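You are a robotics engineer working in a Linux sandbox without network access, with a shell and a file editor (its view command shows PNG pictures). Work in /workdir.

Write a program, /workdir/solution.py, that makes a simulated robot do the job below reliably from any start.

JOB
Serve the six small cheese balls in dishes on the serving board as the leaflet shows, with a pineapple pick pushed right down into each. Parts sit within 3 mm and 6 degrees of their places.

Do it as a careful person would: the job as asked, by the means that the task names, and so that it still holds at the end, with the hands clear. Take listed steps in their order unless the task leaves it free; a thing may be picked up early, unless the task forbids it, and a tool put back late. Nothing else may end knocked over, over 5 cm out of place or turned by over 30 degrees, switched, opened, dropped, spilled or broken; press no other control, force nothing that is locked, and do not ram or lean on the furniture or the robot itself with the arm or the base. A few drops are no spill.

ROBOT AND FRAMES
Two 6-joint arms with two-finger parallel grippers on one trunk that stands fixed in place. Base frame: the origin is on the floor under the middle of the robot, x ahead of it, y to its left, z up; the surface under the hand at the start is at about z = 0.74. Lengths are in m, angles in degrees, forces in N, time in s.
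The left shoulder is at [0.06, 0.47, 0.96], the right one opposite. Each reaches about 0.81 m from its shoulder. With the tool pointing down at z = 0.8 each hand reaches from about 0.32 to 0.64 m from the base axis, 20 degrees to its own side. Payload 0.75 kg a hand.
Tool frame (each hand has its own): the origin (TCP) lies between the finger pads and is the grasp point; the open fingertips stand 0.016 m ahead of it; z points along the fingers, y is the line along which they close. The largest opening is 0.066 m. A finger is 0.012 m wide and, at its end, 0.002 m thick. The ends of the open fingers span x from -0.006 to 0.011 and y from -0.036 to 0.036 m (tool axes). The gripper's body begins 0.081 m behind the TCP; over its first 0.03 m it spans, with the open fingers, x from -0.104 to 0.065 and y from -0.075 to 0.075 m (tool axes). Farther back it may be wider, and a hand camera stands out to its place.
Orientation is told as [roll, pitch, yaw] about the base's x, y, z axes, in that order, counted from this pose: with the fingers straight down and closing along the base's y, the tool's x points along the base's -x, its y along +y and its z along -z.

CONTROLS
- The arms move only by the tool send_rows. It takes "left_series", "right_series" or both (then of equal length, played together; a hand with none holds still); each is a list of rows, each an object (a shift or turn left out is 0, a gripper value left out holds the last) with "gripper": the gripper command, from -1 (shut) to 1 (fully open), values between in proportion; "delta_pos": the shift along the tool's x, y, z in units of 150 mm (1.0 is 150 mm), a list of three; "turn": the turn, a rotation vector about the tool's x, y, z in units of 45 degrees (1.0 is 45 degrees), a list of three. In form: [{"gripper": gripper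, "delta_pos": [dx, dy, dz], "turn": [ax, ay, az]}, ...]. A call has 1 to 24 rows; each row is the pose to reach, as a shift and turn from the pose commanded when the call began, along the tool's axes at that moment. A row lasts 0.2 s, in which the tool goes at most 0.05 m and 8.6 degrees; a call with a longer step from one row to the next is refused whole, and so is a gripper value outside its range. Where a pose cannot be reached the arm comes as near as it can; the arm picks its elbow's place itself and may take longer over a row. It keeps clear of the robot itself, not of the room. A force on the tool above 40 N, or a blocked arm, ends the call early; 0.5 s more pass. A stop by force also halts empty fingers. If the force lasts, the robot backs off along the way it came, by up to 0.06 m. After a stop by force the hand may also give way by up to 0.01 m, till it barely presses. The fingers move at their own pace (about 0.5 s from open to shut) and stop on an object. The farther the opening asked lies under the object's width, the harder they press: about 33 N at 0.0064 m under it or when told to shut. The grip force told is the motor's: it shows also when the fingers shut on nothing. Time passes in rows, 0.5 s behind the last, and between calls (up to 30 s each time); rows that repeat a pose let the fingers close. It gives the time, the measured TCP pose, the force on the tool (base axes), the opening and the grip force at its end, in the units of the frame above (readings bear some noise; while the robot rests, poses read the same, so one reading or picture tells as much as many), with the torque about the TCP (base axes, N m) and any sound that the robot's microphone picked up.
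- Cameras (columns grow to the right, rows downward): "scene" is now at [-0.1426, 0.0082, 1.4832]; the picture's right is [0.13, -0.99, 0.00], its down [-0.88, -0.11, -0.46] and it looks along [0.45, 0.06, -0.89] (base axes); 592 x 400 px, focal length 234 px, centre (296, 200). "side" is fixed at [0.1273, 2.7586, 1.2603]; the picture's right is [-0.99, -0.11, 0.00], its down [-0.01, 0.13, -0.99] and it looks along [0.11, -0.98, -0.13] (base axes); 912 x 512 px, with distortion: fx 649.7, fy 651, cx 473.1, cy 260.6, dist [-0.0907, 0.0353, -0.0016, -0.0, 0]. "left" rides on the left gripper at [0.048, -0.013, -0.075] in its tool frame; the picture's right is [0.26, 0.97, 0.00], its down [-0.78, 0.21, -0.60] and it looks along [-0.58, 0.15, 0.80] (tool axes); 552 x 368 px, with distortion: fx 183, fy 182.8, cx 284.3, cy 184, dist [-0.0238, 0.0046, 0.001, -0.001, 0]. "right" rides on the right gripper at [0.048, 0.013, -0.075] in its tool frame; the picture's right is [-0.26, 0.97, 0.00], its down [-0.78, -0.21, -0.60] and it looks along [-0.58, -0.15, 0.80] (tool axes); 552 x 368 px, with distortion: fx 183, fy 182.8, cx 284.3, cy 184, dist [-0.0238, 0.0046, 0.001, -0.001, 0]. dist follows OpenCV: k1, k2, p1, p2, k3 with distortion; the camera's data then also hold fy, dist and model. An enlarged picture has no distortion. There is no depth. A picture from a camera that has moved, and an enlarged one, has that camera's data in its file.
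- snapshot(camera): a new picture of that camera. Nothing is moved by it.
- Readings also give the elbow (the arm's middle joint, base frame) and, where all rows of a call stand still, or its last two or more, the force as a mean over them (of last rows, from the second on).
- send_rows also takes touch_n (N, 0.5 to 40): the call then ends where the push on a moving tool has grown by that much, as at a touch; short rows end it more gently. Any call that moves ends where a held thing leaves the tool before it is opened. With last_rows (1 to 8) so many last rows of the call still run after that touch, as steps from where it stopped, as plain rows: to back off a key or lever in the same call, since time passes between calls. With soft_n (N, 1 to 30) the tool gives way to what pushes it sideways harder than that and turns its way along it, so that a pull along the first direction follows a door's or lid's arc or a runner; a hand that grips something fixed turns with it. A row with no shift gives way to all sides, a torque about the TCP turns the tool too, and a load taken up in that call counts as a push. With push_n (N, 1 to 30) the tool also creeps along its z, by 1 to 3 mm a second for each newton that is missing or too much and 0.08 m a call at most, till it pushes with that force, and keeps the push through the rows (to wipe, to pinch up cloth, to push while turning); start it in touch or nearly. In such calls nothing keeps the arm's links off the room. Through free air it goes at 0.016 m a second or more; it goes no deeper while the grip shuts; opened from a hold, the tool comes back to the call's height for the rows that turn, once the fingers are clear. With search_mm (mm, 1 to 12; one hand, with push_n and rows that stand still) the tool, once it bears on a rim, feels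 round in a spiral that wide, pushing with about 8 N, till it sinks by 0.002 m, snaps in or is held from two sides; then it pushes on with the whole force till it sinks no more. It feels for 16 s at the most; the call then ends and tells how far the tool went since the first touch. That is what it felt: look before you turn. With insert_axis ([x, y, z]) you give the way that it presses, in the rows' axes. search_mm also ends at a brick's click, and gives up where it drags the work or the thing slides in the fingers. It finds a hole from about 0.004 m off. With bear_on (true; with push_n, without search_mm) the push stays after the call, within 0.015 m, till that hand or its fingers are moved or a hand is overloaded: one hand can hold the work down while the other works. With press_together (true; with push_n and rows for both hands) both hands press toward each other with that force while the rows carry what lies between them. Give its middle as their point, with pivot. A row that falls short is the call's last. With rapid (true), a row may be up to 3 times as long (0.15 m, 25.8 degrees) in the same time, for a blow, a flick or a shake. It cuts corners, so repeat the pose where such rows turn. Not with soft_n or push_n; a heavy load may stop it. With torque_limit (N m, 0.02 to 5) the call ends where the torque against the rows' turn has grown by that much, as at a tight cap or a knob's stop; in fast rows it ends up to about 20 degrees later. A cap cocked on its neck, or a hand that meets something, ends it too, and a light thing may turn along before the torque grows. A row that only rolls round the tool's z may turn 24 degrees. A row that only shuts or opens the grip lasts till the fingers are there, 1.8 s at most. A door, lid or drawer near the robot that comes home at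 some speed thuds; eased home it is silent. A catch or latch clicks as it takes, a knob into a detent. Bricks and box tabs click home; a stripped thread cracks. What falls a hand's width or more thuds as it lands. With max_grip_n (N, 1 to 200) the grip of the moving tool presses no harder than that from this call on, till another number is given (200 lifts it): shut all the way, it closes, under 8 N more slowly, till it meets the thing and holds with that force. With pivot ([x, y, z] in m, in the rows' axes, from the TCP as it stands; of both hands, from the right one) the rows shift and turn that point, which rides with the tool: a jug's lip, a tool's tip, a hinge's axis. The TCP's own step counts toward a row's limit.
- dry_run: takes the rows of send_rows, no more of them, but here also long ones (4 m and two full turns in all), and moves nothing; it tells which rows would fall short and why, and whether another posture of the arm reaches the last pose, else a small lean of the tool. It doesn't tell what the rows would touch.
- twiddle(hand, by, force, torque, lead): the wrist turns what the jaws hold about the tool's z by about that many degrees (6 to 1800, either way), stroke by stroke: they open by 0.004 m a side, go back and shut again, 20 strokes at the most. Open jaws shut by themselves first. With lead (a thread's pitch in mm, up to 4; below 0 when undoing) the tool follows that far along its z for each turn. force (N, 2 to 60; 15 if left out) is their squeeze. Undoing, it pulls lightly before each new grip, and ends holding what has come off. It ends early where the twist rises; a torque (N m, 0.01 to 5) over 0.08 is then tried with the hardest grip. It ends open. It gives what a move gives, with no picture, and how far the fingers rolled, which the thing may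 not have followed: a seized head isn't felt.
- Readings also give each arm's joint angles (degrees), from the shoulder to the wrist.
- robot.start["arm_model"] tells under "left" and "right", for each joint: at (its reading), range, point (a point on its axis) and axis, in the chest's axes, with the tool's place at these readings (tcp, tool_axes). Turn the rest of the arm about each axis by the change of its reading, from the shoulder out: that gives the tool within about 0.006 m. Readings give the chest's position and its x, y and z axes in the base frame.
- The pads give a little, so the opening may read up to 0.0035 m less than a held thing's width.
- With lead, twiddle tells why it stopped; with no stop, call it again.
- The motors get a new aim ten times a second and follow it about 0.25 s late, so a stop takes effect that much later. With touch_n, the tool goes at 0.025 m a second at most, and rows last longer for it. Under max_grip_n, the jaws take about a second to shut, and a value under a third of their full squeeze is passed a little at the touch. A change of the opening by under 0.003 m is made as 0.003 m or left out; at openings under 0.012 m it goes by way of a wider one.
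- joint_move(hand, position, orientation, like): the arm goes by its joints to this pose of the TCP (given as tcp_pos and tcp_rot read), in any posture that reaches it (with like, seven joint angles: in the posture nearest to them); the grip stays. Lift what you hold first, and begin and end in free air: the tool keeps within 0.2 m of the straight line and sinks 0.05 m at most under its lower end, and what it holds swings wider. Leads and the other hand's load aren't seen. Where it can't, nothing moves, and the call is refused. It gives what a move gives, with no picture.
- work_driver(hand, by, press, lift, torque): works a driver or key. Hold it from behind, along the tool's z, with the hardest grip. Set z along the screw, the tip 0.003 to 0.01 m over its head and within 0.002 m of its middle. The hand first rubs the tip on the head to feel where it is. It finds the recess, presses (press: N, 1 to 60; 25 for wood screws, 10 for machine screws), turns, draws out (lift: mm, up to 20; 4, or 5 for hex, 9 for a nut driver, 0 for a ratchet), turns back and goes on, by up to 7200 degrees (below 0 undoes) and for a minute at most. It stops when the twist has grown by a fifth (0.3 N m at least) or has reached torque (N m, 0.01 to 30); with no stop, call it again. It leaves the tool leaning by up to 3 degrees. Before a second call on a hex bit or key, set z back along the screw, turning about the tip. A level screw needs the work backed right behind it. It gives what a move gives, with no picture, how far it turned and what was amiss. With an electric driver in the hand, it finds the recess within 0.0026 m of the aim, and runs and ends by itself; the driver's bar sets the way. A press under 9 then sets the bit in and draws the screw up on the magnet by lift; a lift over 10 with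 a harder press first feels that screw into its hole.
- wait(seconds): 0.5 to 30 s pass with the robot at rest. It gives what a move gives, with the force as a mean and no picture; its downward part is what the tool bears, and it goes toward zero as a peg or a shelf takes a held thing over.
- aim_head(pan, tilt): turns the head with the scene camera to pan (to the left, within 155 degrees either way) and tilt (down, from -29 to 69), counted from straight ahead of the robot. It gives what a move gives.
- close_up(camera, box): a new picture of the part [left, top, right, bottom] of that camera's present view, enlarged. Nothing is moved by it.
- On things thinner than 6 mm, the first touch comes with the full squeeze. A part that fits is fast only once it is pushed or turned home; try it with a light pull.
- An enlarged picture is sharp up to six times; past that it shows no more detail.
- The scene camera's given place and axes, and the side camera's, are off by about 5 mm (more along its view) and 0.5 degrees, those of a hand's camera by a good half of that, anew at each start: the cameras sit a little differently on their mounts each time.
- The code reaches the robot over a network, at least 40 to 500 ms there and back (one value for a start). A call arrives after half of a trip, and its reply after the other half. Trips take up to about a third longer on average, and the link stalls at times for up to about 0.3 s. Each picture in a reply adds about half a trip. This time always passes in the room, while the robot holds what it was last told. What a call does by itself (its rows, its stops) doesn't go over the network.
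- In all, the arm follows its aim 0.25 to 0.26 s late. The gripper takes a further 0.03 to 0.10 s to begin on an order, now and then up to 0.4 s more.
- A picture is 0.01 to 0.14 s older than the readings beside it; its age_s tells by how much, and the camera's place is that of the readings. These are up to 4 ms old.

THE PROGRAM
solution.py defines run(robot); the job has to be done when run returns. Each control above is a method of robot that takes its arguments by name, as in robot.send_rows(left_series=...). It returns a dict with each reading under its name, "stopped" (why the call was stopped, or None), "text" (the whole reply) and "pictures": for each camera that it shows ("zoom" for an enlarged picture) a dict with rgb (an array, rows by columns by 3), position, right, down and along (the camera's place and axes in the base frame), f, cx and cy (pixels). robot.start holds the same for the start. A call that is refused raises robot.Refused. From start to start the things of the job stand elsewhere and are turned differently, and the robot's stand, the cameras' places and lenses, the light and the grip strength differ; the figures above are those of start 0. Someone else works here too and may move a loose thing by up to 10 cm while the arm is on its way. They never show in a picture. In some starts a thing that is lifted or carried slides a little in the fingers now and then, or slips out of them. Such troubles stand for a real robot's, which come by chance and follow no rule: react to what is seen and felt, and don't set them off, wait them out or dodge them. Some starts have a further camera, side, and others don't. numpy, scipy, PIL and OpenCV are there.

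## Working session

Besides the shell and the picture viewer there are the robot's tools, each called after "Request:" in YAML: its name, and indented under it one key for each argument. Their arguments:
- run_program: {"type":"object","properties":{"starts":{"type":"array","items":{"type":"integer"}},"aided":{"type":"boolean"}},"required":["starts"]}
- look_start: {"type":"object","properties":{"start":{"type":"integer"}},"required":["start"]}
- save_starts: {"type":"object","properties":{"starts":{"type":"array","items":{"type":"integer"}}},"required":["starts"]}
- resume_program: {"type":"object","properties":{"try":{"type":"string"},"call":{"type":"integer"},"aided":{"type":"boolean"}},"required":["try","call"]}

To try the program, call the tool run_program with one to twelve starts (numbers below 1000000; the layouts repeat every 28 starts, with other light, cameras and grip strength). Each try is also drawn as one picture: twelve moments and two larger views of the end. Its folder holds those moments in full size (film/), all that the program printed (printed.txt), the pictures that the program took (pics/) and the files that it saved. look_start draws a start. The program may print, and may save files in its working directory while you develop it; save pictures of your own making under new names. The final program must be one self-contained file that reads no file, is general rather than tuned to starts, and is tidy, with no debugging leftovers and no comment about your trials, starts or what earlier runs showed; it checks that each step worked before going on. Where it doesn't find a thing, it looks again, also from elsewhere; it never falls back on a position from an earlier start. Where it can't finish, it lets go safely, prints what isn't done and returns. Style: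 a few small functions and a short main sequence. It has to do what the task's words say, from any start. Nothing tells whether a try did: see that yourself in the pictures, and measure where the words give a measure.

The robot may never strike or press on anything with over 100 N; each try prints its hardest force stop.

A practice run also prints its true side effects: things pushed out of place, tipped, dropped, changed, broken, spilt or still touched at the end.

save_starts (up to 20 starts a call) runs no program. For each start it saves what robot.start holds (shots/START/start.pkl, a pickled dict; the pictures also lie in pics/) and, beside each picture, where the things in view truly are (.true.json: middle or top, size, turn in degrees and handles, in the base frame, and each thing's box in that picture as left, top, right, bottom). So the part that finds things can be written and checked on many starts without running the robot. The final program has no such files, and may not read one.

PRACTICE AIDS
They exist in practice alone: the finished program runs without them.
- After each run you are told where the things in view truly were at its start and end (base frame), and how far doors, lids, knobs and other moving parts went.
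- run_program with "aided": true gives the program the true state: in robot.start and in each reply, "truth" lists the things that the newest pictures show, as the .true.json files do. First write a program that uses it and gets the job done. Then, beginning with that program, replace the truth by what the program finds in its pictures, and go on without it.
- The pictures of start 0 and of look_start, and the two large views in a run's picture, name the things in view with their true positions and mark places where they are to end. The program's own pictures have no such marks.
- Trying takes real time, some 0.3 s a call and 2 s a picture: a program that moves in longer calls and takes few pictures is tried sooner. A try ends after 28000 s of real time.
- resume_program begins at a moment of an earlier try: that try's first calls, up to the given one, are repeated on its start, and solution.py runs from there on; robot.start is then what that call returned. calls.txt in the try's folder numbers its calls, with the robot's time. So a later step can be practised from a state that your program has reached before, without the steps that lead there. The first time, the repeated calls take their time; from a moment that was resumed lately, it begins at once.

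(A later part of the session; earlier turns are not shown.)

```bash
cd /workdir; sed -n 900,1343p dev/main.py
```

```text
    def survey(self, name, kind):
        """Finds the board and the parts afresh; if none shows, looks with the hands as well."""
        def add(view):
            for part in self.parts_in(view, kind):
                if all(norm((part.place - other.place)[:2]) > 0.028 for other in self.parts):
                    self.parts.append(part)
            if kind is DISH and len(self.dished()) + len(self.parts) + bool(self.holder()) < len(SEATS):
                self.parts += self.tipped_dishes_in(view)
            self.parts.sort(key=lambda part: -part.quality)
            return self.knows(name)

        self.parts = []
        self.find_dishes()
        if not [add(self.table_view(y)) for y in (0.33, -0.28)][-1] and not any(map(add, self.hand_views())):
            self.mistaken = []
            raise Trouble(f"no {name} is found")

    # ------------------------------------------------------------ calibration

    def sight_board(self, arm, yaw, lean, height):
        """Looks at the board from one attitude; gives the joint angles and the board's pose before the camera."""
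        toward = (self.board.place - arm.shoulder) * [1, 1, 0]
        axes = attitude(np.arctan2(toward[1], toward[0]) + yaw, lean)
        places = self.board.place + height * Z - np.linspace(0, 0.4, 21)[:, None] * toward
        costs = self.strain(arm, places, np.tile(axes, (len(places), 1, 1))) + np.linspace(0, 6, 21)
        if costs.min() > HOPELESS:
            return None
        arm.travel(places[costs.argmin()], axes, BOARD_TOP + 0.11)
        view = arm.look()
        spread = np.r_[swings(self.board.place - view.eye, 7 * DEGREE * LEVEL), leeway(*0.012 * LEVEL)]
        fit = locate(view, board_shape(), self.board, spread, 0.003)
        if fit.quality > 0.35:
            self.handle_votes += handle_vote(view, fit)
            return arm.q, view.axes.T @ (fit.place - view.eye), view.axes.T @ fit.axes

    def calibrate(self, arm):
        self.park(but=arm)
        sightings, fingertips_found = [], False
        for yaw, lean, height in ((0, 25, 0.16), (-50, 20, 0.11), (50, 20, 0.11), (0, 30, 0.07), (-25, 5, 0.08),
                                  (70, 30, 0.08), (-70, 30, 0.08), (25, 10, 0.12), (0, 15, 0.14)):
            sighting = self.sight_board(arm, yaw * DEGREE, lean * DEGREE, height)
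            fingertips_found = fingertips_found or arm.find_fingertips()
            if sighting:
                sightings.append(sighting)
                if (arm.learn(sightings, self.board) < 4).sum() >= 6 and fingertips_found:
                    return
        raise Trouble("the pictures of the board do not agree")

    def prepare(self):
        self.park()
        self.robot.aim_head(pan=0, tilt=50)
        self.lens = View(self.robot.close_up(camera="scene", box=[0, 0, 592, 400])["pictures"]["zoom"])
        self.leaflet = locate(self.lens, [LEAFLET], Fit(np.array([0.67, 0.02, TABLE]), LEVEL),
                              leeway(0.15 * X, 0.1 * Y, turns=[12 * DEGREE * Z]), 0.008)
        for _ in range(5):
            try:
                self.find_board()
                before = self.board
                for arm in self.arms:
                    arm.errors = np.zeros(12)
                    self.calibrate(arm)
                self.find_board()
                if norm(self.board.place - before.place) < 0.002:
                    self.board = self.board if self.handle_votes > 0 else about_face(self.board)
                    return True
            except (Trouble, self.robot.Refused) as trouble:
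                print("calibration:", trouble)
        return False

    # ------------------------------------------------------------ measuring from close by

    def held_bodies(self, arm):
        load = arm.load
        return [body(load.kind, arm.place + arm.axes @ load.place, arm.axes @ load.axes)] if load else []

    def measure_board(self, arm):
        view = arm.look().without(self.held_bodies(arm), 0.004)
        spread = leeway(0.008 * X, 0.008 * Y, 0.003 * Z, turns=DEGREE * np.diag([0.7, 0.7, 2]))
        dished = self.dished() + [self.seat_under(part.place) for part in self.parts if part.kind is DISH]
        level = Fit(self.board.place * [1, 1, 0] + BOARD_TOP * Z, turn(heading(self.board.axes) * Z))
        fit = locate(view, board_shape(dished, self.dishes), level, spread, 0.0015)
        if fit.quality < 0.3:
            raise Trouble("the board is no longer where it was")
        self.board = fit

    def measure_stack(self, view, seat, count, lifted=0.0005):
        """The seat and the lowest count parts on it, each measured against the one below."""
        stack, sunk = [Fit(self.board.place + self.board.axes @ SEATS[seat], self.board.axes)], BOARD_TOP
        for kind in [DISH, SPIKED] if count == len(LAYERS) and seat in self.snapped else LAYERS[:count]:
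            base, sunk = stack[-1].place - sunk * Z, kind.seated
            guess = Fit(base + kind.seated * Z, turn(heading(self.board.axes) * Z))
            above = [body(upper, base + upper.seated * Z) for upper in LAYERS[kind.layer + 1:count]]
            clear = view.without(above, 0.003)
            if kind is DISH:
                fit = locate_turned(clear, kind.shape, guess, 0.005 * LEVEL, 15 * DEGREE * LEVEL[:2])
            else:
                shifts = np.diag([0.002, 0.002, 0.01] if kind is PICK else [0.006, 0.006, lifted])
                spread = leeway(*shifts, turns=[] if kind is BALL else DEGREE * np.diag([5, 5, 15]))
                fit = locate(clear.without([ring(0.0243, stack[1].place)], 0.0008, False), kind.shape, guess, spread)
            if fit.quality < 0.3:
                self.absences[seat] += 1
                if self.absences[seat] > 1:
                    self.reopen(seat, kind.layer)
                raise Trouble("a part does not show on its seat")
            stack.append(fit)
        if count and self.layers[seat]:  # the rim of a seated dish tells the board's height best
            stack[0] = stack[0]._replace(place=view.at_height(stack[0].place, stack[1].place[2] - RIM_UP))
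        return stack

    def look_at(self, arm, seat, kind):
        return arm.look(np.r_[self.seat(seat, kind) + sphere(0.03, 40), self.seat(seat, DISH) + sphere(0.036, 40)])

    def measure_seat(self, arm, seat, kind, axes=LEVEL):
        """The stack on a seat, up to the part of this kind, which had those axes before."""
        self.measure_board(arm)
        view = self.look_at(arm, seat, kind)
        *stack, top = self.measure_stack(view, seat, kind.layer + 1)
        return stack + [top._replace(axes=ball_axes(view, top.place, axes)) if kind is BALL else top]

    def measure_load(self, arm, view):
        """Measures the held part, which may have slid in the fingers."""
        load, (x, y, z) = arm.load, arm.axes.T
        guess = Fit(arm.place + arm.axes @ load.place, arm.axes @ load.axes)
        shifts, turns = [0.007 * x, 0.0015 * y, 0.007 * z], [15 * DEGREE * y, 5 * DEGREE * np.cross(y, Z)]
        if load.kind is BALL:
            fit = locate(view, BALL.shape, guess, leeway(*shifts))
        else:
            fit = locate_turned(view, load.kind.shape, guess, shifts, turns)
        if fit.quality < 0.25:
            raise Trouble("the part does not show between the fingers")
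        arm.load = load._replace(place=arm.axes.T @ (fit.place - arm.place), axes=arm.axes.T @ fit.axes)
        return fit

    def measure_part(self, arm, part):
        """Measures a part that is not in a dish."""
        kind, shifts = part.kind, np.diag([0.003, 0.003, 0.005])
        if self.on_board(part.place):
            self.measure_board(arm)
        view = arm.look(part.place + sphere(kind.width / 2 + 0.025, 40))
        guess = part if kind is PICK else Fit(part.place, LEVEL)
        fit = locate(view, kind.shape[:1], guess, leeway(0.016 * X, 0.016 * Y, 0.008 * Z), 0.0015)
        if kind is DISH:
            fit = locate_turned(view, DISH.shape, fit, shifts, 20 * DEGREE * LEVEL[:2])
            if fit.quality < 0.9 or max(tilt(fit.axes), tilt(part.axes)) > 6 * DEGREE:
                fit = tipped_dish(view, part.place - DISH.foot / 2 * part.axes[:, 2], part.axes[:, 2])
        elif kind is BALL:
            fit = locate(view, BALL.shape, fit, leeway(*shifts))
            fit = fit._replace(axes=ball_axes(view, fit.place, part.axes))
        elif tilt(part.axes) > FALLEN:
            fit = lying_pick(view, fit.place + CHERRY_UP * fit.axes[:, 2], 0.01, 20 * DEGREE)
        else:
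            fit = locate(view, PICK.shape, fit, leeway(*shifts, turns=DEGREE * np.diag([3, 3, 45])))
        if fit.quality < (0.55, 0.35, 0.5)[kind.layer] or name_of(view, kind, fit) != part.name:
            raise Trouble(f"the {part.name} is not where it was seen")
        return fit

    def misfit(self, arm, seat, kind):
        """How far the part on a seat is from sitting well, as a share of what is allowed."""
        *stack, part = self.measure_seat(arm, seat, kind)
        aside = max(norm((part.place - fit.place)[:2]) for fit in stack[:2])
        high = part.place[2] - home_of(kind, stack)[2]
        askew = max(tilt(part.axes), (kind is PICK) * abs(twist(part.axes, self.board.axes)))
        unclear = (kind is DISH) * 2 * (1 - part.quality)
        return max(aside / (0.0045 if kind is DISH else 0.003), high / 0.004, askew / (6 * DEGREE), unclear)

    # ------------------------------------------------------------ handling

    def hover(self, arm, kind, place, axes, lean, height):
        """Brings the hand over a place, in the best posture with this lean."""
        (cost,), (hand,) = self.postures(arm, kind, place, axes, [lean], putting=bool(arm.load))
        if cost > HOPELESS:
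            raise Trouble("the place is out of reach")
        self.park(but=arm)
        arm.travel(place + kind.bite * hand[:, 2] + height * Z, hand, kind.travel)
        return hand

    def examine(self, arm, part, lean):
        """Measures a part from above, with open fingers; gives it, last, with the stack under it."""
        seat = self.seat_under(part.place)
        self.hover(arm, part.kind, part.place, part.axes, lean, 0.06)
        arm.grip(part.kind.opening)
        self.mistaken.append(part.place)
        if seat is None or part.kind is DISH:
            stack = [self.measure_part(arm, part)]
        else:
            stack = self.measure_seat(arm, seat, part.kind, part.axes)
        self.mistaken.pop()
        return stack

    def above_floor(self, kind, tips, hand):
        """These fingertips, raised as far as the board or a dish's rim under them asks."""
        ends = tips + np.outer([-1, 1], (kind.opening / 2 + 0.002) * hand[:, 1])
        rim = any(norm((self.seat(k, DISH) - ends)[:, :2], axis=1).min() < 0.03 for k in self.dished())
        raised = self.on_board(tips) or tips[2] > BOARD_TOP - 0.006 and self.on_board(ends).any()
        floor = self.board.place[2] + 0.0015 + 0.01 * rim if raised else TABLE + 0.002
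        return np.r_[tips[:2], max(tips[2], floor + 0.005 * norm(hand[:2, 2]))]

    def grasp(self, arm, part, seen):
        """Closes the fingers on a part that has been measured; gives its pose between them."""
        kind, hand, fallen = part.kind, fall(part.axes).T @ arm.axes, fall(seen.axes)
        hand = fallen @ turn((kind is PICK) * twist(hand @ DOWN, fallen.T @ seen.axes) * Z) @ hand
        tips = self.above_floor(kind, seen.place + kind.bite * hand[:, 2], hand)
        arm.go(tips + (kind.top + 0.014) * Z, hand, within=0.002)
        arm.go(tips, hand, within=0.0012, tries=3, pace=0.012)
        arm.grip(0.001, max_grip_n=kind.squeeze)
        if abs(arm.width - kind.width + 0.001) > 0.0035:
            self.mistaken.append(part.place)
            raise Trouble(f"the fingers missed the {part.name}")
        across, tipped = arm.axes[:, 1], fall(seen.axes, 6 * DEGREE)
        return Fit(seen.place - across * ((seen.place - arm.place) @ across),
                   tipped @ turn(heading(tipped.T @ arm.axes @ DOWN) * Z))

    def lift(self, arm, part, held, lean):
        self.parts = [other for other in self.parts if other is not part]
        arm.load = part._replace(place=arm.axes.T @ (held.place - arm.place), axes=arm.axes.T @ held.axes)
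        arm.lean, arm.source = lean, (arm.place, arm.axes)
        if part.kind is not PICK and tilt(held.axes) < FALLEN and not self.on_board(held.place):
            self.vacated.append(held.place - part.kind.foot * Z)
        arm.rise(arm.place[2] + part.kind.foot + 0.01)

    def aim(self, arm, seat):
        """Holds the load upright and square over a seat; gives it, last, with the stack under it."""
        kind = arm.load.kind
        square, height = kind is PICK and arm.lean > STEEP, kind.travel - kind.seated + 0.005
        hand = self.hover(arm, kind, self.seat(seat, kind), self.board.axes, arm.lean, height)
        self.measure_board(arm)
        goal = self.seat(seat, kind)
        for _ in range(3):
            arm.go(goal + 0.04 * Z - hand @ arm.load.place, hand)
            view = arm.look(np.r_[goal + sphere(0.036, 40) - 0.015 * kind.layer * Z, arm.place + sphere(0.033, 40)])
            held = self.measure_load(arm, view)
            spin = np.cross(held.axes[:, 2], Z) + square * twist(held.axes, self.board.axes) * Z
            if norm(spin) < 3 * DEGREE:
                break
            hand = turn(spin) @ arm.axes
        view = view.without(self.held_bodies(arm))
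        stack = self.measure_stack(view, seat, kind.layer)
        if tilt(ball_axes(view, stack[-1].place) if kind is PICK else stack[-1].axes) > 8 * DEGREE:
            self.reopen(seat, kind.layer - 1)
            raise Trouble("the part below has tipped")
        return stack + [held]

    def insert(self, arm, seat, tips, hand):
        """Lowers the point of the held pick into the hole of the ball."""
        before = arm.load
        arm.step(tips - 0.016 * Z, hand, pace=0.006)
        self.measure_load(arm, self.look_at(arm, seat, PICK))
        slid = norm(arm.load.place - before.place - PICK.foot * (arm.load.axes - before.axes)[:, 2])
        if arm.place[2] > tips[2] - 0.011 or slid > 0.006:
            raise Trouble("the pick misses the hole")
        arm.load = None

    def put(self, arm, seat, final):
        """Lowers the held part onto a seat; a pick is pushed home only on its final one."""
        part, (*stack, held) = arm.load, self.aim(arm, seat)
        kind, hand, offset = part.kind, arm.axes, held.place - arm.place
        home = home_of(kind, stack)
        mouth = np.r_[stack[-1].place[:2], home[2]] if kind is PICK else home
        start = mouth + (kind.entry - kind.foot) * Z + kind.foot * held.axes[:, 2] - offset
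        arm.go(start, hand, within=0.0016 if kind is BALL else 0.0011, tries=5, pace=0.012)
        if kind is PICK:
            self.insert(arm, seat, start, hand)
        if final:
            self.finish(arm, kind, seat, stack, home - offset, hand)
        else:
            arm.go(mouth - offset + 0.002 * Z, hand, within=0.0015, pace=0.006)
        arm.let_go(kind.release)
        self.parts.insert(0, part._replace(place=self.seat(seat, kind), axes=turn(heading(held.axes) * Z)))

    def push_home(self, arm, seat, tips, hand):
        """Pushes the pick in the fingers down, harder and harder, until it snaps into the ball."""
        arm.go(tips + 0.002 * Z, hand, within=0.0012, tries=2, pace=0.006)
        for force in (3, 6, 10, 15, 20, 25):
            if seat in self.snapped or arm.place[2] < tips[2] - 0.004:
                break
            if 2 * force > PICK.squeeze:
                arm.grip(0.001, max_grip_n=2 * force)
            arm.press(tips + 0.001 * Z, hand, force)
        arm.step(tips + 0.001 * Z, hand, pace=0.006)

    def finish(self, arm, kind, seat, stack, tips, hand):
        """Brings the part in the fingers home; a ball, with its pick or without, is centred just clear of its dish."""
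        if kind is PICK and seat not in self.snapped:
            self.push_home(arm, seat, tips, hand)
        centring = kind is BALL or seat in self.snapped
        arm.go(self.above_floor(DISH, tips + 0.001 * (1 + centring) * Z, hand), hand, within=0.0014, pace=0.006)
        for _ in range(6 * centring):
            _, dish, top = self.measure_stack(self.look_at(arm, seat, kind), seat, kind.layer + 1, lifted=0.004)
            ball = top.place - (kind is PICK) * CUBE_UP * top.axes[:, 2]
            miss = home_of(BALL, stack) - stack[1].place + dish.place + 0.0022 * Z - ball
            if norm(miss * [1, 1, 0.4]) < 0.0009:
                break
            arm.go(arm.place + miss, hand, within=0.0009, tries=3, pace=0.006)

    def adjust(self, arm, kind, seat, stack, held):
        """Sets the ball or the pick in the fingers right without lifting it off its seat."""
        spin = turn((kind is PICK) * twist(held.axes, self.board.axes) * Z)
        self.finish(arm, kind, seat, stack, home_of(kind, stack) - spin @ (held.place - arm.place), spin @ arm.axes)
        arm.let_go(kind.release)

    def put_back(self, arm):
        """Returns the held part to where it was taken from."""
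        kind, (place, axes) = arm.load.kind, arm.source
        self.park(but=arm)
        arm.travel(place + 0.03 * Z, axes, kind.travel)
        arm.go(place + 0.028 * Z, axes, within=0.001)
        arm.step(place + 0.002 * Z, axes, pace=0.006)
        arm.let_go(kind.opening)
        self.parts = []

    def shift(self, part):
        """Lays a part that no hand can bring to a seat from where it lies on a better place, better turned."""
        cost, *way = min(self.shifts(part), key=lambda way: way[0], default=[HOPELESS])
        if cost >= HOPELESS or part.kind is PICK and tilt(part.axes) < FALLEN:
            self.mistaken.append(part.place)
            raise Trouble(f"no hand can bring the {part.name} to its seat")
        arm, lean, spin, place = way
        held = self.grasp(arm, part, self.examine(arm, part, lean)[-1])
        there = place + spin @ (arm.place - held.place), spin @ arm.axes
        self.lift(arm, part, held, lean)
        arm.source, self.troubles = there, self.troubles + 1
        self.put_back(arm)

    # ------------------------------------------------------------ the course of the job

    def check(self, arm, seat, kind):
        """Counts the part on a seat as done if it sits well; the more it took, the less is asked."""
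        misfit = self.misfit(arm, seat, kind)
        self.checks[seat, kind.layer] += 1
        tries = self.checks[seat, kind.layer]
        if misfit < min(0.65 + 0.05 * tries, 1) and (kind is not PICK or seat in self.snapped or tries > 2):
            self.layers[seat], self.troubles, self.absences[seat], self.goal = kind.layer + 1, 0, 0, None
            self.parts = [other for other in self.parts if self.seat_under(other.place) != seat]

    def reopen(self, seat, layer):
        """Counts the parts on a seat from this layer up as not done."""
        self.layers[seat], self.absences[seat] = min(self.layers[seat], max(layer, 0)), 0

    def next_step(self):
        """The first step of the leaflet that is not done, with its open seats."""
        for name, kind, seats in STEPS:
            waiting = [seat for seat in seats if self.layers[seat] == kind.layer]
            if waiting:
                return name, kind, waiting

    def advance(self, name, kind, waiting):
        """Makes one move toward finishing a step."""
        if self.holder() and self.holder().load.name != name:
            self.put_back(self.holder())
        if not self.parts or not self.knows(name):
            self.survey(name, kind)
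        parts = [part for part in self.parts if part.name == name][:len(waiting)]
        move = self.choose(kind, parts, waiting)
        if move:
            self.play(move)
        elif self.holder():
            self.put_back(self.holder())
        else:
            self.shift(max(parts, key=lambda part: tilt(part.axes)))

    def play(self, move):
        """Takes a part, seats it and checks it; one that lies otherwise than thought is only noted."""
        _, arm, part, lean, seat, self.goal = move
        kind = part.kind
        if not arm.load:
            *stack, seen = self.examine(arm, part, lean)
            skew = kind is DISH and abs(seen.axes[:, 2] @ arm.axes[:, 1]) > SKEW
            if skew or seen.axes[:, 2] @ part.axes[:, 2] < np.cos(FALLEN):
                others = [other for other in self.parts if other is not part]
                self.parts = [part._replace(place=seen.place, axes=seen.axes)] + others
                self.troubles += kind is DISH
                return
            held = self.grasp(arm, part, seen)
            if stack and self.seat_under(part.place) == seat and tilt(seen.axes) < FALLEN:
                self.adjust(arm, kind, seat, stack, held)
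            else:
                self.lift(arm, part, held, lean)
        final = seat == self.goal and (kind is not PICK or lean > STEEP)
        if arm.load:
            self.put(arm, seat, final)
        if final:
            self.check(arm, seat, kind)

    def inspect(self, seat):
        """Looks at a finished seat once more; it is done only if it still sits well."""
        place = self.seat(seat, PICK)
        costs = {arm: self.postures(arm, PICK, place, self.board.axes)[0] + 3 * arm.parked for arm in self.arms}
        arm = min(costs, key=lambda arm: costs[arm].min())
        self.reopen(seat, PICK.layer)
        self.hover(arm, PICK, place, self.board.axes, LEANS[costs[arm].argmin()], 0.055)
        if self.misfit(arm, seat, PICK) < 0.77:
            self.layers[seat] = len(LAYERS)

    def recover(self):
        """Gets the hands clear after a trouble; a part that keeps giving trouble is put back."""
        self.troubles, self.parts = self.troubles + 1, []
        for arm in self.arms:
            if arm.load and self.troubles % 3 == 0:
                self.put_back(arm)
            elif not arm.load and not arm.parked:
                arm.let_go(arm.width + 0.007)
        self.park()

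    def attempt(self, action, *arguments):
        try:
            action(*arguments)
        except (Trouble, self.robot.Refused) as trouble:
            print("Trouble:", trouble)
            with suppress(Trouble, self.robot.Refused):
                self.recover()

    def serve(self):
        for _ in range(MOST_MOVES):
            step = self.next_step()
            if step and self.troubles <= MOST_TROUBLES:
                self.attempt(self.advance, *step)

    def review(self):
        """Goes over the finished board, where a dish may have shifted in its recess; tells if that left work to do."""
        if self.next_step():
            return False
        self.attempt(self.find_dishes)
        for seat in np.argsort([self.seat(k, DISH)[1] for k in range(len(SEATS))]):
            self.attempt(self.inspect, seat)
        return bool(self.next_step())

    def leave(self):
        """Ends with empty hands, out of the way."""
        if self.holder():
            self.attempt(self.put_back, self.holder())
        self.attempt(self.park)


def run(robot):
    job = Job(robot)
    if job.prepare():
        job.serve()
        for _ in range(3):
            if not job.review():
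                break
            job.serve()
    job.leave()
    step = job.next_step()
    print(f"Not done: {step[0]} on {len(step[2])} seats, and what follows." if step else "All six are served.")
```

```bash
cd /workdir; cat dev/ev.sh; cat dev/brief.sh; ls runs | tail -30; sed -n 1,200p dev/harness.py
```

```text
#!/bin/bash
# events of a run between two calls
awk -v a=$2 -v b=$3 '{if(match($0,/^(\[| +|DROP )[0-9]+/)){s=substr($0,RSTART,RLENGTH); gsub(/[^0-9]/,"",s); n=s+0} if(n>=a&&n<=b)print}' runs/$1/out.txt | grep -E "${4:-survey|choose|DROP|Trouble|misfit|lying|ball_axes|grip 1.0}" | grep -v 'on purpose' | sed -E 's/ +/ /g; s/\.[0-9] / /g; s/\.[0-9]\]/]/g; s/\. / /g; s/\.\]/]/g; s/ [0-9]+s [0-9]+s\]/]/; s/ q \[.*//; s/choose //; s/Trouble: /! /; s/\[ /[/g; s/ \]/]/g' | cut -c1-130
#!/bin/bash
# brief view of a run
grep -v -E '^   [0-9]+ (board|rim|coat|cherry|go|grip|fingers|leaflet)|learn|find_board|TEXT.*snap' runs/$1/out.txt | sed -E -e 's/STOPPED ([0-9]+).*/STOPPED \1/' -e 's/ [0-9]+s [0-9]+s\]/]/' -e 's/\.[0-9]? +/ /g' -e 's/misfit/m/' -e 's/choose //' -e 's/ \[[0-9, ]{16}\]//' | cut -c1-200 | awk '/\] m /{printf " %s\n",$0; next} /lean/{printf "%s",$0; next} {print "\n* "$0}' | grep -v '^$'
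023_start215
023_start218
023_start219
023_start221
024_start0
024_start13
024_start18
024_start2
024_start22
024_start6
024_start8
024_start9
025_start0
025_start13
025_start18
025_start2
025_start20
025_start23
025_start26
025_start6
026_start1
026_start11
026_start13
026_start14
026_start19
026_start2
026_start23
026_start5
026_start7
026_start9
"""dev only: logs calls, fits and truth comparisons"""
import sys,pickle,time,os,traceback
import numpy as np, cv2
np.set_printoptions(suppress=True,precision=1,linewidth=170)
import main as M
class Rec:
    def __init__(s,robot): s._r=robot; s.start=dict(robot.start); s.Refused=robot.Refused; s.log=[]; s.truth=robot.start.get('truth'); s.t=0
    def __getattr__(s,n):
        def f(**k):
            r=getattr(s._r,n)(**k); s.log.append((n,k,{a:b for a,b in r.items() if a!='pictures'}))
            if 'pictures' in r and r['pictures'] and 'truth' in r: s.truth=r['truth']
            s.t=r.get('time',s.t)
            if r.get('stopped'): print('   STOPPED',len(s.log),r['text'][:400].replace('\n',' | '))
            else:
                for line in r.get('text','').split('\n'):
                    if any(w in line.lower() for w in ('short','sound','heard','thud','slid','slip')): print('   TEXT',len(s.log),line[:200])
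            return r
        return f
def overlay(view,items):
    im=np.clip(view.rgb*(0.65+0.35*view.clear[...,None]),0,255).astype(np.uint8)
    for shape,fit in items:
        P=view.trace(shape,fit.place,fit.axes,200 if len(shape)>3 else 50)[0]
        for u in view.pixels(P):
            if abs(u).max()<1e4: cv2.circle(im,(int(u[0]*16),int(u[1]*16)),12,(0,255,255),-1,cv2.LINE_AA,4)
    return im
def label(shape):
    if len(shape)>3: return 'board'
    if len(shape)==3: return 'cherry++'
    for n in ('RIM','COAT','CHERRY','LEAFLET','RECESS','HOLE'):
        if np.array_equal(shape[0].cloud,getattr(M,n).cloud): return n.lower()+('+' if len(shape)>1 else '')
    return 'fingers'
TRUE={'rim':('dish',0.009),'coat':('ball',-0.002),'cherry':('pineapple',-0.0075),'board':('board',0.009)}
def restore(r,st):
    """a Job in a saved state"""
    for side,a in zip(M.SHOULDERS,st['arms']):
        v=a['lens']; r.start.setdefault('pictures',{})
        r.start['pictures']=dict(r.start['pictures'] or {}); r.start['pictures'][side]=dict(rgb=v.rgb,position=v.eye,right=v.axes[:,0],down=v.axes[:,1],along=v.axes[:,2],f=v.f,cx=v.centre[0]+.5,cy=v.centre[1]+.5)
    if 'left_tcp_pos' not in r.start: r.start.update({k:v for k,v in r.wait(seconds=0.5).items() if k!='pictures'})
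    job=M.Job(r); job.__dict__.update(st['job'])
    for arm,a in zip(job.arms,st['arms']): arm.__dict__.update(a); arm.note(r.start)
    return job
def run(robot,patch=None,main=None):
    sys.stdout=open('out.txt','w',buffering=1); os.makedirs('fits',exist_ok=True)
    r=Rec(robot); t0=time.time(); quiet=[0]; saved=[]
    locate=M.locate; views={}
    def loc(view,shape,guess,spread,*grain,**kw):
        f=locate(view,shape,guess,spread,*grain,**kw)
        if quiet[0]: return f
        n=len(r.log); name=label(shape); err=''
        key=TRUE.get(name.rstrip('+'))
        if r.truth and key:
            T=[(np.array(t['centre'])+key[1]*M.Z-(0.03*np.array([np.cos(np.radians(t['yaw'])),np.sin(np.radians(t['yaw'])),0]) if name=='board' else 0),t) for t in r.truth if key[0] in t['name']]
            if T: p,t=min(T,key=lambda a:M.norm(a[0]-f.place)); err='| true %s err %s tilt %s yaw %s'%(p*1000,(f.place-p)*1000,t['tilt'],t['yaw'])
        print('   %d %s q%.2f d%s turn%s %s'%(n,name,f.quality,(f.place-guess.place)*1000,np.degrees(M.turn_of(f.axes@guess.axes.T)),err))
        views.setdefault(n,[]).append((shape,f)); cv2.imwrite('fits/%04d.jpg'%n,overlay(view,views[n])[...,::-1])
        saved.append((n,name,view.eye,view.axes,guess.place,guess.axes,spread,grain,tuple(f)))
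        return f
    M.locate=loc
    def hush(owner,name):
        g=getattr(owner,name)
        def f(*a,**k):
            quiet[0]+=1
            try: return g(*a,**k)
            finally: quiet[0]-=1
        setattr(owner,name,f)
    hush(M,'find_board'); hush(M.Job,'poses'); hush(M,'lying_pick')
    hush(M,'tipped_dish'); td=M.tipped_dish
    def td2(view,*a):
        f=td(view,*a); n=len(r.log); print('   %d tipped q%.2f %s tilt %.0f az %.0f'%(n,f.quality,f.place*1000,np.degrees(M.tilt(f.axes)),np.degrees(np.arctan2(f.axes[1,2],f.axes[0,2]))))
        views.setdefault(n,[]).append(([M.RIM,M.BOWL],f)); cv2.imwrite('fits/%04d.jpg'%n,overlay(view,views[n][-1:])[...,::-1])
        return f
    M.tipped_dish=td2
    lp=M.lying_pick
    def lp2(view,cherry,*a):
        f=lp(view,cherry,*a)
        if not quiet[0]:
            n=len(r.log); print('   %d lying q%.2f %s tilt %.0f az %.0f'%(n,f.quality,f.place*1000,np.degrees(M.tilt(f.axes)),np.degrees(np.arctan2(f.axes[1,2],f.axes[0,2]))))
            views.setdefault(n,[]).append((M.PICK.shape,f)); cv2.imwrite('fits/%04d.jpg'%n,overlay(view,views[n][-1:])[...,::-1])
        return f
    M.lying_pick=lp2
    ba=M.ball_axes
    def ba2(view,centre,*a):
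        o=ba(view,centre,*a)
        if M.tilt(o)>0.1: print('   %d ball_axes tilt %.0f az %.0f'%(len(r.log),np.degrees(M.tilt(o)),np.degrees(np.arctan2(o[1,2],o[0,2]))))
        return o
    M.ball_axes=ba2
    def after(owner,name,show):
        g=getattr(owner,name)
        def f(*a,**k):
            o=g(*a,**k); print('[%d %.0fs %.0fs] %s'%(len(r.log),r.t,time.time()-t0,name),show(o,*a)); return o
        setattr(owner,name,f)
    after(M.Job,'find_board',lambda o,j:(j.board.place*1000,round(np.degrees(M.heading(j.board.axes)),1),round(float(j.board.quality),2)))
    after(M.Job,'survey',lambda o,j,*a:' '.join('%s(%d,%d,%d,%d)'%(p.name[:5]+'_'*int(M.tilt(p.axes)>M.FALLEN),*p.place*1000,p.quality*100) for p in j.parts))
    after(M.Job,'choose',lambda o,j,*a:'NO MOVE' if not o else '%s %s %s lean %d seat %d goal %d'%(o[1].side,o[2].name+(' FALLEN%d'%np.degrees(M.tilt(o[2].axes)) if M.tilt(o[2].axes)>M.FALLEN and not o[1].load else ''),o[2].place*1000,round(np.degrees(o[3])),o[4],o[5]))
    after(M.Job,'misfit',lambda o,j,*a:'%.2f %s'%(o,j.layers))
    after(M.Arm,'learn',lambda o,a,*b:(a.side,o,np.degrees(a.errors[:9]),a.errors[9:]*1000))
    grip=M.Arm.grip
    def g(a,w,**k):
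        grip(a,w,**k); print('   %d grip %.1f -> %.1f at %s q %s'%(len(r.log),w*1000,a.width*1000,a.place*1000,np.degrees(a.q).round()))
    M.Arm.grip=g
    go=M.Arm.go
    def g2(a,place,axes,within=0.003,*b,**k):
        n=len(r.log)
        try: return go(a,place,axes,within,*b,**k)
        finally:
            if within<0.002 or len(r.log)-n>3: print('   %d go x%d miss %s'%(len(r.log),len(r.log)-n,(a.place-place)*1000))
    M.Arm.go=g2
    if patch: patch(M,r)
    try: (main or M.run)(r)
    except Exception: traceback.print_exc(file=sys.stdout)
    finally:
        print('END calls',len(r.log),'sim',r.t,'real',round(time.time()-t0))
        pickle.dump(r.log,open('log.pkl','wb')); pickle.dump(saved,open('fits.pkl','wb'))

def layout_of(r):
    from layouts import layout
    b=[t for t in r.start['truth'] if 'board' in t['name']][0]['centre']
    return min(range(28),key=lambda s:M.norm(np.array([t for t in layout(s) if 'board' in t['name']][0]['centre'])-b))
def dropper(plan,seats=(0,3)):
    """short job with parts let fall on the way; plan: {(layer, nth put): share of the way}"""
    def patch(M,r):
        M.STEPS[:]=[('dish',M.DISH,seats),('pecan ball',M.BALL,seats),('pick',M.PICK,seats)]
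        M.Job.review=lambda j:None
        put=M.Job.put; count=M.Counter()
        def p(j,arm,seat,final):
            kind=arm.load.kind; count[kind.layer]+=1; share=plan.get((kind.layer,count[kind.layer]))
            if share is not None:
                goal=j.seat(seat,kind); (c,),(hand,)=j.postures(arm,kind,goal,j.board.axes,[arm.lean],True)
                j.park(but=arm); at=(1-share)*arm.place+share*goal; at[2]=kind.travel
                arm.rise(kind.travel); arm.step(at,hand if share>0.4 else arm.axes); arm.load=None; arm.grip(0.05)
                print('   %d DROPPED at'%len(r.log),arm.place*1000); raise M.Trouble('dropped on purpose')
            return put(j,arm,seat,final)
        M.Job.put=p
    return patch
def keep_states(M,r):
    adv=M.Job.advance; states={}
    def a(j,*s):
        states[len(r.log)]=pickle.dumps(dict(job={k:v for k,v in j.__dict__.items() if k not in('robot','arms','lens')},
            arms=[{k:v for k,v in x.__dict__.items() if k not in('robot','on_snap','lens')} for x in j.arms]))
        pickle.dump(states,open('states.pkl','wb')); return adv(j,*s)
    M.Job.advance=a
def mixed(robot,plans):
    def patch(M,r):
        s=layout_of(r); print('layout',s)
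        if s in plans: dropper(plans[s])(M,r)
    run(robot,patch)

def dish_drops(most=7,after=2):
    """dishes only, let fall again and again over the board"""
    def patch(M,r):
        M.STEPS[:]=[('dish',M.DISH,range(6))]; M.Job.review=lambda j:None
        rng=np.random.default_rng(int(abs(r.start['left_tcp_pos'][1])*1e5)+int(r.start['left_tcp_pos'][0]*1e4)); put=M.Job.put; drops=[0]; rest=[0]
        def p(j,arm,seat,final):
            rest[0]+=1
            if len(j.dished())>=after and drops[0]<most and rng.random()<0.65 and j.troubles<2:
                for _ in range(100):
                    at=j.board.place+j.board.axes@(rng.uniform(-1,1,3)*[0.14,0.095,0]); at[2]=M.DISH.seated
                    (c,),(hand,)=j.postures(arm,M.DISH,at,j.board.axes,[arm.lean],True)
                    if c<20: break
                at[2]=M.DISH.travel; drops[0]+=1
                j.park(but=arm); arm.rise(M.DISH.travel); arm.step(at,hand); arm.load=None; arm.grip(0.066)
                j.park(); j.table_view(0.03)
                T=min((t for t in r.truth if 'dish' in t['name']),key=lambda t:M.norm((np.array(t['centre'])-at)*[1,1,.01])-0.03*(t['centre'][2]>.762 or t['tilt']>5))
                print('DROP %d at %s -> %s tilt %s board %s'%(len(r.log),at*1000,np.array(T['centre'])*1000,T['tilt'],((np.array(T['centre'])-j.board.place)@j.board.axes*1000).round()))
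                j.troubles=0; raise M.Trouble('dropped on purpose')
            return put(j,arm,seat,final)
        M.Job.put=p
    return patch

def food_drops(balls=2,picks=3):
    """whole job, balls and picks let fall somewhere on their way"""
    def patch(M,r):
        M.Job.review=lambda j:None
        rng=np.random.default_rng(int(abs(r.start['left_tcp_pos'][1])*1e5)+int(r.start['left_tcp_pos'][0]*1e4)); put=M.Job.put
        left={1:set(rng.choice(6,balls,replace=False)),2:set(rng.choice(6,picks,replace=False))}
        def p(j,arm,seat,final):
            kind=arm.load.kind; done=sum(c>kind.layer for c in j.layers)
            if done in left.get(kind.layer,()):
                left[kind.layer].discard(done); share=rng.uniform(0.05,0.9); name=arm.load.name
                goal=j.seat(seat,kind); (c,),(hand,)=j.postures(arm,kind,goal,j.board.axes,[arm.lean],True)
                j.park(but=arm); arm.rise(kind.travel); q=arm.path(np.r_[goal[:2],kind.travel],hand,20)[int(share*20)]
                at,hand=arm.pose(q,arm.errors); arm.step(at,hand); arm.load=None; arm.grip(0.05)
                print('DROP %d %s at %s'%(len(r.log),name,at*1000)); raise M.Trouble('dropped on purpose')
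            return put(j,arm,seat,final)
        M.Job.put=p
    return patch
```

```bash
cd /workdir; for s in 1 5; do echo == $s; grep -n DROP runs/026_start$s/out.txt | cut -c1-100; done; dev/ev.sh 026_start1 500 2000 | tail -60
```

```text
== 1
244:DROP 307 chive ball at [ 388.  -161.4  824.5]
403:DROP 504 paprika ball at [ 333.2 -226.7  824.3]
604:DROP 731 pick at [ 474.6 -141.7  875. ]
736:DROP 895 pick at [491.2 -16.1 875.3]
909:DROP 1063 pick at [ 452.9 -111.9  875. ]
== 5
170:DROP 230 pecan ball at [ 336.8 -116.6  824.5]
531:DROP 645 chive ball at [ 386.5 -209.7  824.3]
773:DROP 900 pick at [ 495.9 -254.5  874.8]
851:DROP 992 pick at [ 489.2 -188.8  874.5]
[811] right pick [579 -348 768] lean 20 seat 2 goal 1
 825 grip 1 -> 17 at [582 -349 768]
[839] left pick [388 46 798] lean 20 seat 1 goal 1
 852 grip 1 -> 17 at [388 43 797]
[878] misfit 0.26 [3, 2, 2, 2, 2, 2]
[878] right pick [554 -170 768] lean 30 seat 3 goal 3
 890 grip 1 -> 17 at [556 -172 766]
DROP 895 pick at [491 -16 875]
[904] survey pick(567,-260,768,72) pick(560,-215,768,71) pick(573,-304,768,70) pick_(639,104,748,69) pick(390,-24,768,49)
[904] NO MOVE
! no hand can bring the pick to its seat
[908] survey pick(567,-260,768,72) pick(560,-215,768,71) pick(573,-304,768,71) pick(390,-24,768,48) pick_(639,104,748,44)
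[908] left pick [390 -24 768] lean 20 seat 3 goal 3
! a part does not show on its seat
[924] survey pick(567,-260,768,72) pick(560,-215,768,71) pick(573,-304,768,71) pick_(639,104,748,44)
[924] NO MOVE
! no hand can bring the pick to its seat
[928] survey pick(567,-260,768,72) pick(560,-215,768,70) pick(573,-304,768,70)
[928] right pick [560 -215 768] lean 30 seat 3 goal 3
 936 grip 1 -> 17 at [563 -217 766]
[977] misfit 0.94 [3, 3, 2, 2, 2, 2]
[977] left pick [464 46 798] lean 20 seat 3 goal 3
 992 grip 1 -> 17 at [465 44 795]
[998] misfit 0.46 [3, 3, 2, 2, 2, 2]
[998] right pick [573 -304 768] lean 20 seat 5 goal 5
 1010 grip 1 -> 17 at [574 -306 768]
[1049] misfit 0.22 [3, 3, 2, 3, 2, 2]
[1049] right pick [567 -260 768] lean 20 seat 4 goal 4
 1058 grip 1 -> 17 at [567 -261 768]
DROP 1063 pick at [452 -111 875]
[1095] survey pick_(590,-124,749,65)
[1095] NO MOVE
 1103 lying q0.82 [591 -124 749] tilt 94 az 13
 1106 grip 1 -> 17 at [591 -125 746]
[1125] survey pick_(375,-130,748,68)
[1125] left pick FALLEN89 [375 -130 749] lean -50 seat 2 goal 2
 1131 lying q0.83 [375 -131 749] tilt 86 az 133
 1134 grip 1 -> 17 at [377 -133 748]
[1153] right pick [388 46 798] lean 20 seat 2 goal 2
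 1169 grip 1 -> 24 at [391 45 799]
! the fingers missed the pick
[1179] survey pick(390,47,798,38)
[1179] left pick [390 47 798] lean 25 seat 2 goal 2
 1188 grip 1 -> 24 at [391 47 796]
! the fingers missed the pick
! no pick is found
[1236] survey pick_(639,105,748,70) pick(390,46,798,65) pick(390,-24,768,48)
[1236] NO MOVE
! no hand can bring the pick to its seat
[1240] survey pick(390,46,798,66) pick(390,-24,768,47) pick_(639,104,748,45)
[1240] right pick [390 46 798] lean 15 seat 2 goal 2
 1251 grip 1 -> 24 at [389 44 790]
! the fingers missed the pick
[1261] survey pick(390,-24,768,48) pick(392,46,798,45) pick_(639,104,748,44)
[1261] left pick [392 46 798] lean 20 seat 2 goal 2
 1270 grip 1 -> 23 at [392 49 795]
! the fingers missed the pick
[1280] survey pick(390,-24,768,48) pick_(639,104,748,45)
[1280] NO MOVE
! no hand can bring the pick to its seat
```

```bash
cd /workdir; dev/ev.sh 026_start1 1125 1192 '.' | head -60; ls runs/026_start1/fits | awk -F. '$1>1135 && $1<1192'
```

```text
[1125] survey pick_(375,-130,748,68)
[1125] left pick FALLEN89 [375 -130 749] lean -50 seat 2 goal 2
 1130 grip 34 -> 34 at [378 -130 805]
 1131 cherry q0.76 d[-0 -1 1] turn[0 0 0] | true [375 -122 741] err [0 -9 8] tilt 90 yaw -138.0
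 1131 lying q0.83 [375 -131 749] tilt 86 az 133
 1133 go x1 miss [0 0 1]
 1134 grip 1 -> 17 at [377 -133 748]
 1140 board q0.56 d[-0 1 -0] turn[0 -0 -0] | true [430 50 758] err [-3 -3 -0] tilt 0 yaw -90.0
 1142 cherry+ q0.58 d[0 0 0] turn[0 0 0] | true [391 50 839] err [-2 -2 -0] tilt 4 yaw 131.0
 1142 cherry+ q0.69 d[-0 -0 -0] turn[-2 2 -0] | true [391 50 839] err [-2 -3 -1] tilt 4 yaw 131.0
 1144 cherry+ q0.63 d[0 0 -0] turn[0 0 0] | true [391 49 837] err [-3 -2 -1] tilt 1 yaw 131.0
 1144 cherry+ q0.66 d[0 0 0] turn[-0 0 -0] | true [391 49 837] err [-3 -2 -1] tilt 1 yaw 131.0
 1144 rim q0.59 d[1 -0 0] turn[0 0 0] | true [394 48 769] err [-3 -1 -0] tilt 0 yaw 83.0
 1144 rim q0.59 d[0 -0 -0] turn[0 0 0] | true [394 48 769] err [-3 -1 -0] tilt 0 yaw 83.0
 1144 coat+ q0.57 d[-0 1 -0] turn[0 0 0] | true [393 50 773] err [-3 -2 0] tilt 0 yaw 46.0
 1149 go x5 miss [-0 -0 -0]
 1151 cherry+ q0.63 d[-0 -0 1] turn[0 0 0] | true [392 50 802] err [-3 -2 0] tilt 1 yaw 131.0
 1151 cherry+ q0.62 d[-0 -0 0] turn[-0 -0 -0] | true [392 50 802] err [-3 -2 1] tilt 1 yaw 131.0
 1151 go x0 miss [-0 0 1]
 1152 grip 34 -> 34 at [389 47 799]
[1153] right pick [388 46 798] lean 20 seat 2 goal 2
 1162 grip 34 -> 34 at [389 47 854]
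 1163 board q0.69 d[0 -1 -0] turn[0 0 0] | true [430 50 758] err [-2 -5 -0] tilt 0 yaw -90.0
 1164 rim q0.94 d[1 -1 -1] turn[0 0 0] | true [394 48 769] err [-2 -3 -1] tilt 0 yaw 83.0
 1164 rim q0.94 d[-0 0 0] turn[-0 0 -0] | true [394 48 769] err [-2 -3 -1] tilt 0 yaw 83.0
 1164 coat+ q0.56 d[-0 1 -0] turn[0 0 0] | true [392 49 773] err [-1 -3 -0] tilt 0 yaw 46.0
 1164 cherry+ q0.35 d[-0 -0 1] turn[1 0 -1] | true [392 49 798] err [-1 -3 0] tilt 0 yaw 131.0
 1168 go x3 miss [0 0 2]
 1169 grip 1 -> 24 at [391 45 799]
! the fingers missed the pick
 1170 grip 31 -> 31 at [391 46 799]
[1176] find_board (array([427.5, 45.1, 758]), np.float64(-90.0), 0.86)
 1177 fingers q0.86 d[2 0 -3] turn[0 0 -0] 
 1177 rim q0.95 d[0 0 0] turn[0 0 0] | true [392 128 769] err [0 -3 -3] tilt 0 yaw -125.0
 1177 rim q0.91 d[-0 -0 0] turn[0 0 0] | true [468 126 769] err [-0 -3 -3] tilt 0 yaw -15.0
 1177 rim q0.93 d[1 -1 0] turn[0 0 0] | true [394 48 769] err [-0 -3 -3] tilt 0 yaw 83.0
 1177 rim q0.91 d[1 0 0] turn[0 0 0] | true [469 50 769] err [-0 -4 -3] tilt 0 yaw 5.0
 1177 rim q0.96 d[1 -0 0] turn[0 0 0] | true [394 -30 769] err [-1 -3 -3] tilt 0 yaw 29.0
 1177 rim q0.95 d[0 -0 0] turn[0 0 0] | true [468 -28 769] err [-0 -4 -3] tilt 0 yaw -62.0
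[1179] survey pick(390,47,798,38)
[1179] left pick [390 47 798] lean 25 seat 2 goal 2
 1183 grip 34 -> 34 at [391 47 856]
 1184 board q0.61 d[-0 0 0] turn[0 0 -0] | true [430 50 758] err [-2 -4 0] tilt 0 yaw -90.0
 1185 rim q0.93 d[1 -1 -0] turn[0 0 0] | true [394 48 769] err [-3 -3 -0] tilt 0 yaw 83.0
 1185 rim q0.93 d[0 -0 -0] turn[-0 -0 -0] | true [394 48 769] err [-2 -3 -0] tilt 0 yaw 83.0
 1185 coat+ q0.67 d[-1 2 -0] turn[0 0 0] | true [392 51 773] err [-2 -4 0] tilt 0 yaw 46.0
 1185 cherry+ q0.36 d[0 0 2] turn[-0 -0 1] | true [392 51 798] err [-2 -4 1] tilt 0 yaw 130.0
 1187 go x1 miss [0 0 -0]
 1188 grip 1 -> 24 at [391 47 796]
! the fingers missed the pick
 1189 grip 31 -> 31 at [391 47 796]
1140.jpg
1142.jpg
1144.jpg
1151.jpg
1163.jpg
1164.jpg
1177.jpg
1184.jpg
1185.jpg
```

```bash
cd /workdir; dev/ev.sh 026_start5 640 2000 | tail -60; cat dev/t30.py | head -30; cat dev/t32.py | head -30
```

```text
[799] survey pick(516,-134,768,71) pick(532,-267,768,71) pick(543,-355,768,69) pick(521,-178,768,68) pick(538,-311,768,68) pick(52
[799] right pick [538 -311 768] lean 20 seat 5 goal 1
 809 grip 1 -> 17 at [538 -313 769]
[825] left pick [373 14 798] lean 25 seat 1 goal 1
 840 grip 1 -> 17 at [374 10 797]
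! the pick misses the hole
[858] survey pick(516,-133,768,71) pick(532,-266,768,71) pick(543,-354,768,71) pick(527,-221,768,70) pick(521,-177,768,70) pick(36
[858] left pick [-1 0 -3] lean 25 seat 1 goal 1
[884] misfit 0.22 [2, 2, 2, 2, 2, 2]
[884] right pick [543 -354 768] lean 20 seat 5 goal 0
 896 grip 1 -> 17 at [546 -358 767]
DROP 900 pick at [495 -254 874]
[909] survey pick(516,-133,768,72) pick(527,-221,768,71) pick(532,-266,768,69) pick(521,-177,768,68)
[909] right pick [516 -133 768] lean 20 seat 5 goal 0
 919 grip 1 -> 17 at [515 -134 769]
[932] left pick [373 14 798] lean 25 seat 0 goal 0
 946 grip 1 -> 17 at [374 10 797]
[975] misfit 0.49 [2, 3, 2, 2, 2, 2]
[975] right pick [532 -266 768] lean 20 seat 5 goal 2
 988 grip 1 -> 17 at [534 -269 769]
DROP 992 pick at [489 -188 874]
[1001] survey pick_(415,-124,748,74) pick(527,-221,768,71) pick(522,-177,768,68)
[1001] right pick FALLEN89 [415 -124 749] lean -45 seat 5 goal 5
 1006 lying q0.81 [415 -126 750] tilt 87 az -96
 1011 grip 1 -> 17 at [415 -124 748]
[1031] right pick [374 13 798] lean 20 seat 5 goal 5
 1040 grip 1 -> 23 at [376 15 799]
! the fingers missed the pick
[1050] survey pick(527,-221,768,71) pick(522,-177,768,68) pick(378,14,798,55)
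[1050] left pick [378 14 798] lean 30 seat 5 goal 5
 1062 grip 1 -> 22 at [376 9 798]
! the fingers missed the pick
[1072] survey pick(527,-221,768,71) pick(522,-177,768,68) pick(379,14,798,25)
[1072] right pick [379 14 798] lean 25 seat 5 goal 5
 1081 grip 1 -> 23 at [376 14 799]
! the fingers missed the pick
[1091] survey pick(527,-221,768,70) pick(522,-177,768,69)
[1091] right pick [527 -221 768] lean 20 seat 5 goal 5
 1102 grip 1 -> 17 at [527 -224 765]
 1112 ball_axes tilt 80 az 0
! the part below has tipped
[1131] survey chive(375,13,774,60)
[1131] right chive ball [375 13 774] lean 20 seat 5 goal 5
 1136 ball_axes tilt 80 az 72
[1136] left chive ball FALLEN79 [376 14 774] lean -45 seat 5 goal 5
 1146 ball_axes tilt 80 az 16
[1146] NO MOVE
 1152 ball_axes tilt 80 az 16
 1157 grip 1 -> 35 at [377 14 771]
[1177] survey chive(390,244,761,68)
[1177] left chive ball [390 244 761] lean 20 seat 5 goal 5
 1182 ball_axes tilt 80 az -67
! the chive ball is not where it was seen
[1192] survey chive(390,244,761,43)
[1192] left chive ball [390 244 761] lean 20 seat 5 goal 5
 1197 ball_axes tilt 80 az 12
[1197] left chive ball FALLEN79 [396 249 755] lean 50 seat 5 goal 5
 1201 ball_axes tilt 80 az 12
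! the chive ball is not where it was seen
! no chive ball is found
import sys,json,time; sys.path.insert(0,'/workdir/dev')
import numpy as np, cv2, main as M, harness as H
from PIL import Image
def load(p):
    d=json.load(open(p+'.json')); d['rgb']=np.array(Image.open(p+'.png').convert('RGB')); return M.View(d)
if __name__=='__main__':
    P='runs/023_start214/pics/'
    ims=[]
    for n in (279,358,438,593,247,248,252,276):
        v=load(P+'%03d_zoom'%n); best=[]
        BOWL=M.Piece(np.r_[M.RIM.cloud,M.ring(0.0195,-0.018*M.Z)],M.RIM.tint)
        mid=np.array([0.471,0.181,0.759]); t0=time.time()
        for up in M.sphere(1,40):
            ray=(mid-v.eye)/M.norm(mid-v.eye); ax=M.tipping(up+1e-6)
            sp=np.r_[M.leeway(0.02*M.X,0.02*M.Y,0.01*ray),M.swings(0.009*up,20*M.DEGREE*ax.T[:2])]
            best.append(M.locate(v,[M.RIM,BOWL],M.Fit(mid+0.009*up,ax),sp,0.002,2))
        best.sort(key=lambda f:-f.quality)
        print(n,'%.1fs'%(time.time()-t0),' | '.join('q%.2f %s t%d a%d'%(f.quality,(f.place*1e3).round(),np.degrees(M.tilt(f.axes)),np.degrees(np.arctan2(f.axes[1,2],f.axes[0,2]))) for f in best[:5]))
        ims.append(H.overlay(v,[([M.RIM,BOWL],best[0])])[:368,:552])
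    Image.fromarray(np.vstack([np.hstack(ims[:2]),np.hstack(ims[2:4])])).save('pics/m.png')
import sys,time,glob,pickle,re; sys.path.insert(0,'/workdir/dev')
import numpy as np, main as M
from t30 import load
def pic(run,n):
    """the picture of logged call n"""
    L=pickle.load(open(f'runs/{run}/log.pkl','rb')); k=sum(a=='close_up' for a,_,_ in L[:n])
    return load(sorted(glob.glob(f'runs/{run}/pics/*_zoom.png'))[k-1][:-4])
if __name__=='__main__':
  for run,n,at in (('024_start6',154,[.29,-.018,.76]),('024_start0',164,[.373,.062,.765]),('024_start2',257,[.286,.372,.75])):
    v=pic(run,n); f=M.tipped_dish(v,np.array(at)); print(run,'q%.2f %s t%d'%(f.quality,(f.place*1e3).round(),np.degrees(M.tilt(f.axes))))
    R=[(float(v.support(*v.trace([M.Piece(M.ring(r,-d*M.Z))],f.place,f.axes,80),1.0)),r,d) for r in np.arange(0.011,0.02,0.0005) for d in np.arange(0.006,0.017,0.0005)]
    print('   ',[(round(a,2),round(r*1e3,1),round(d*1e3,1)) for a,r,d in sorted(R)[::-1][:4]])
```

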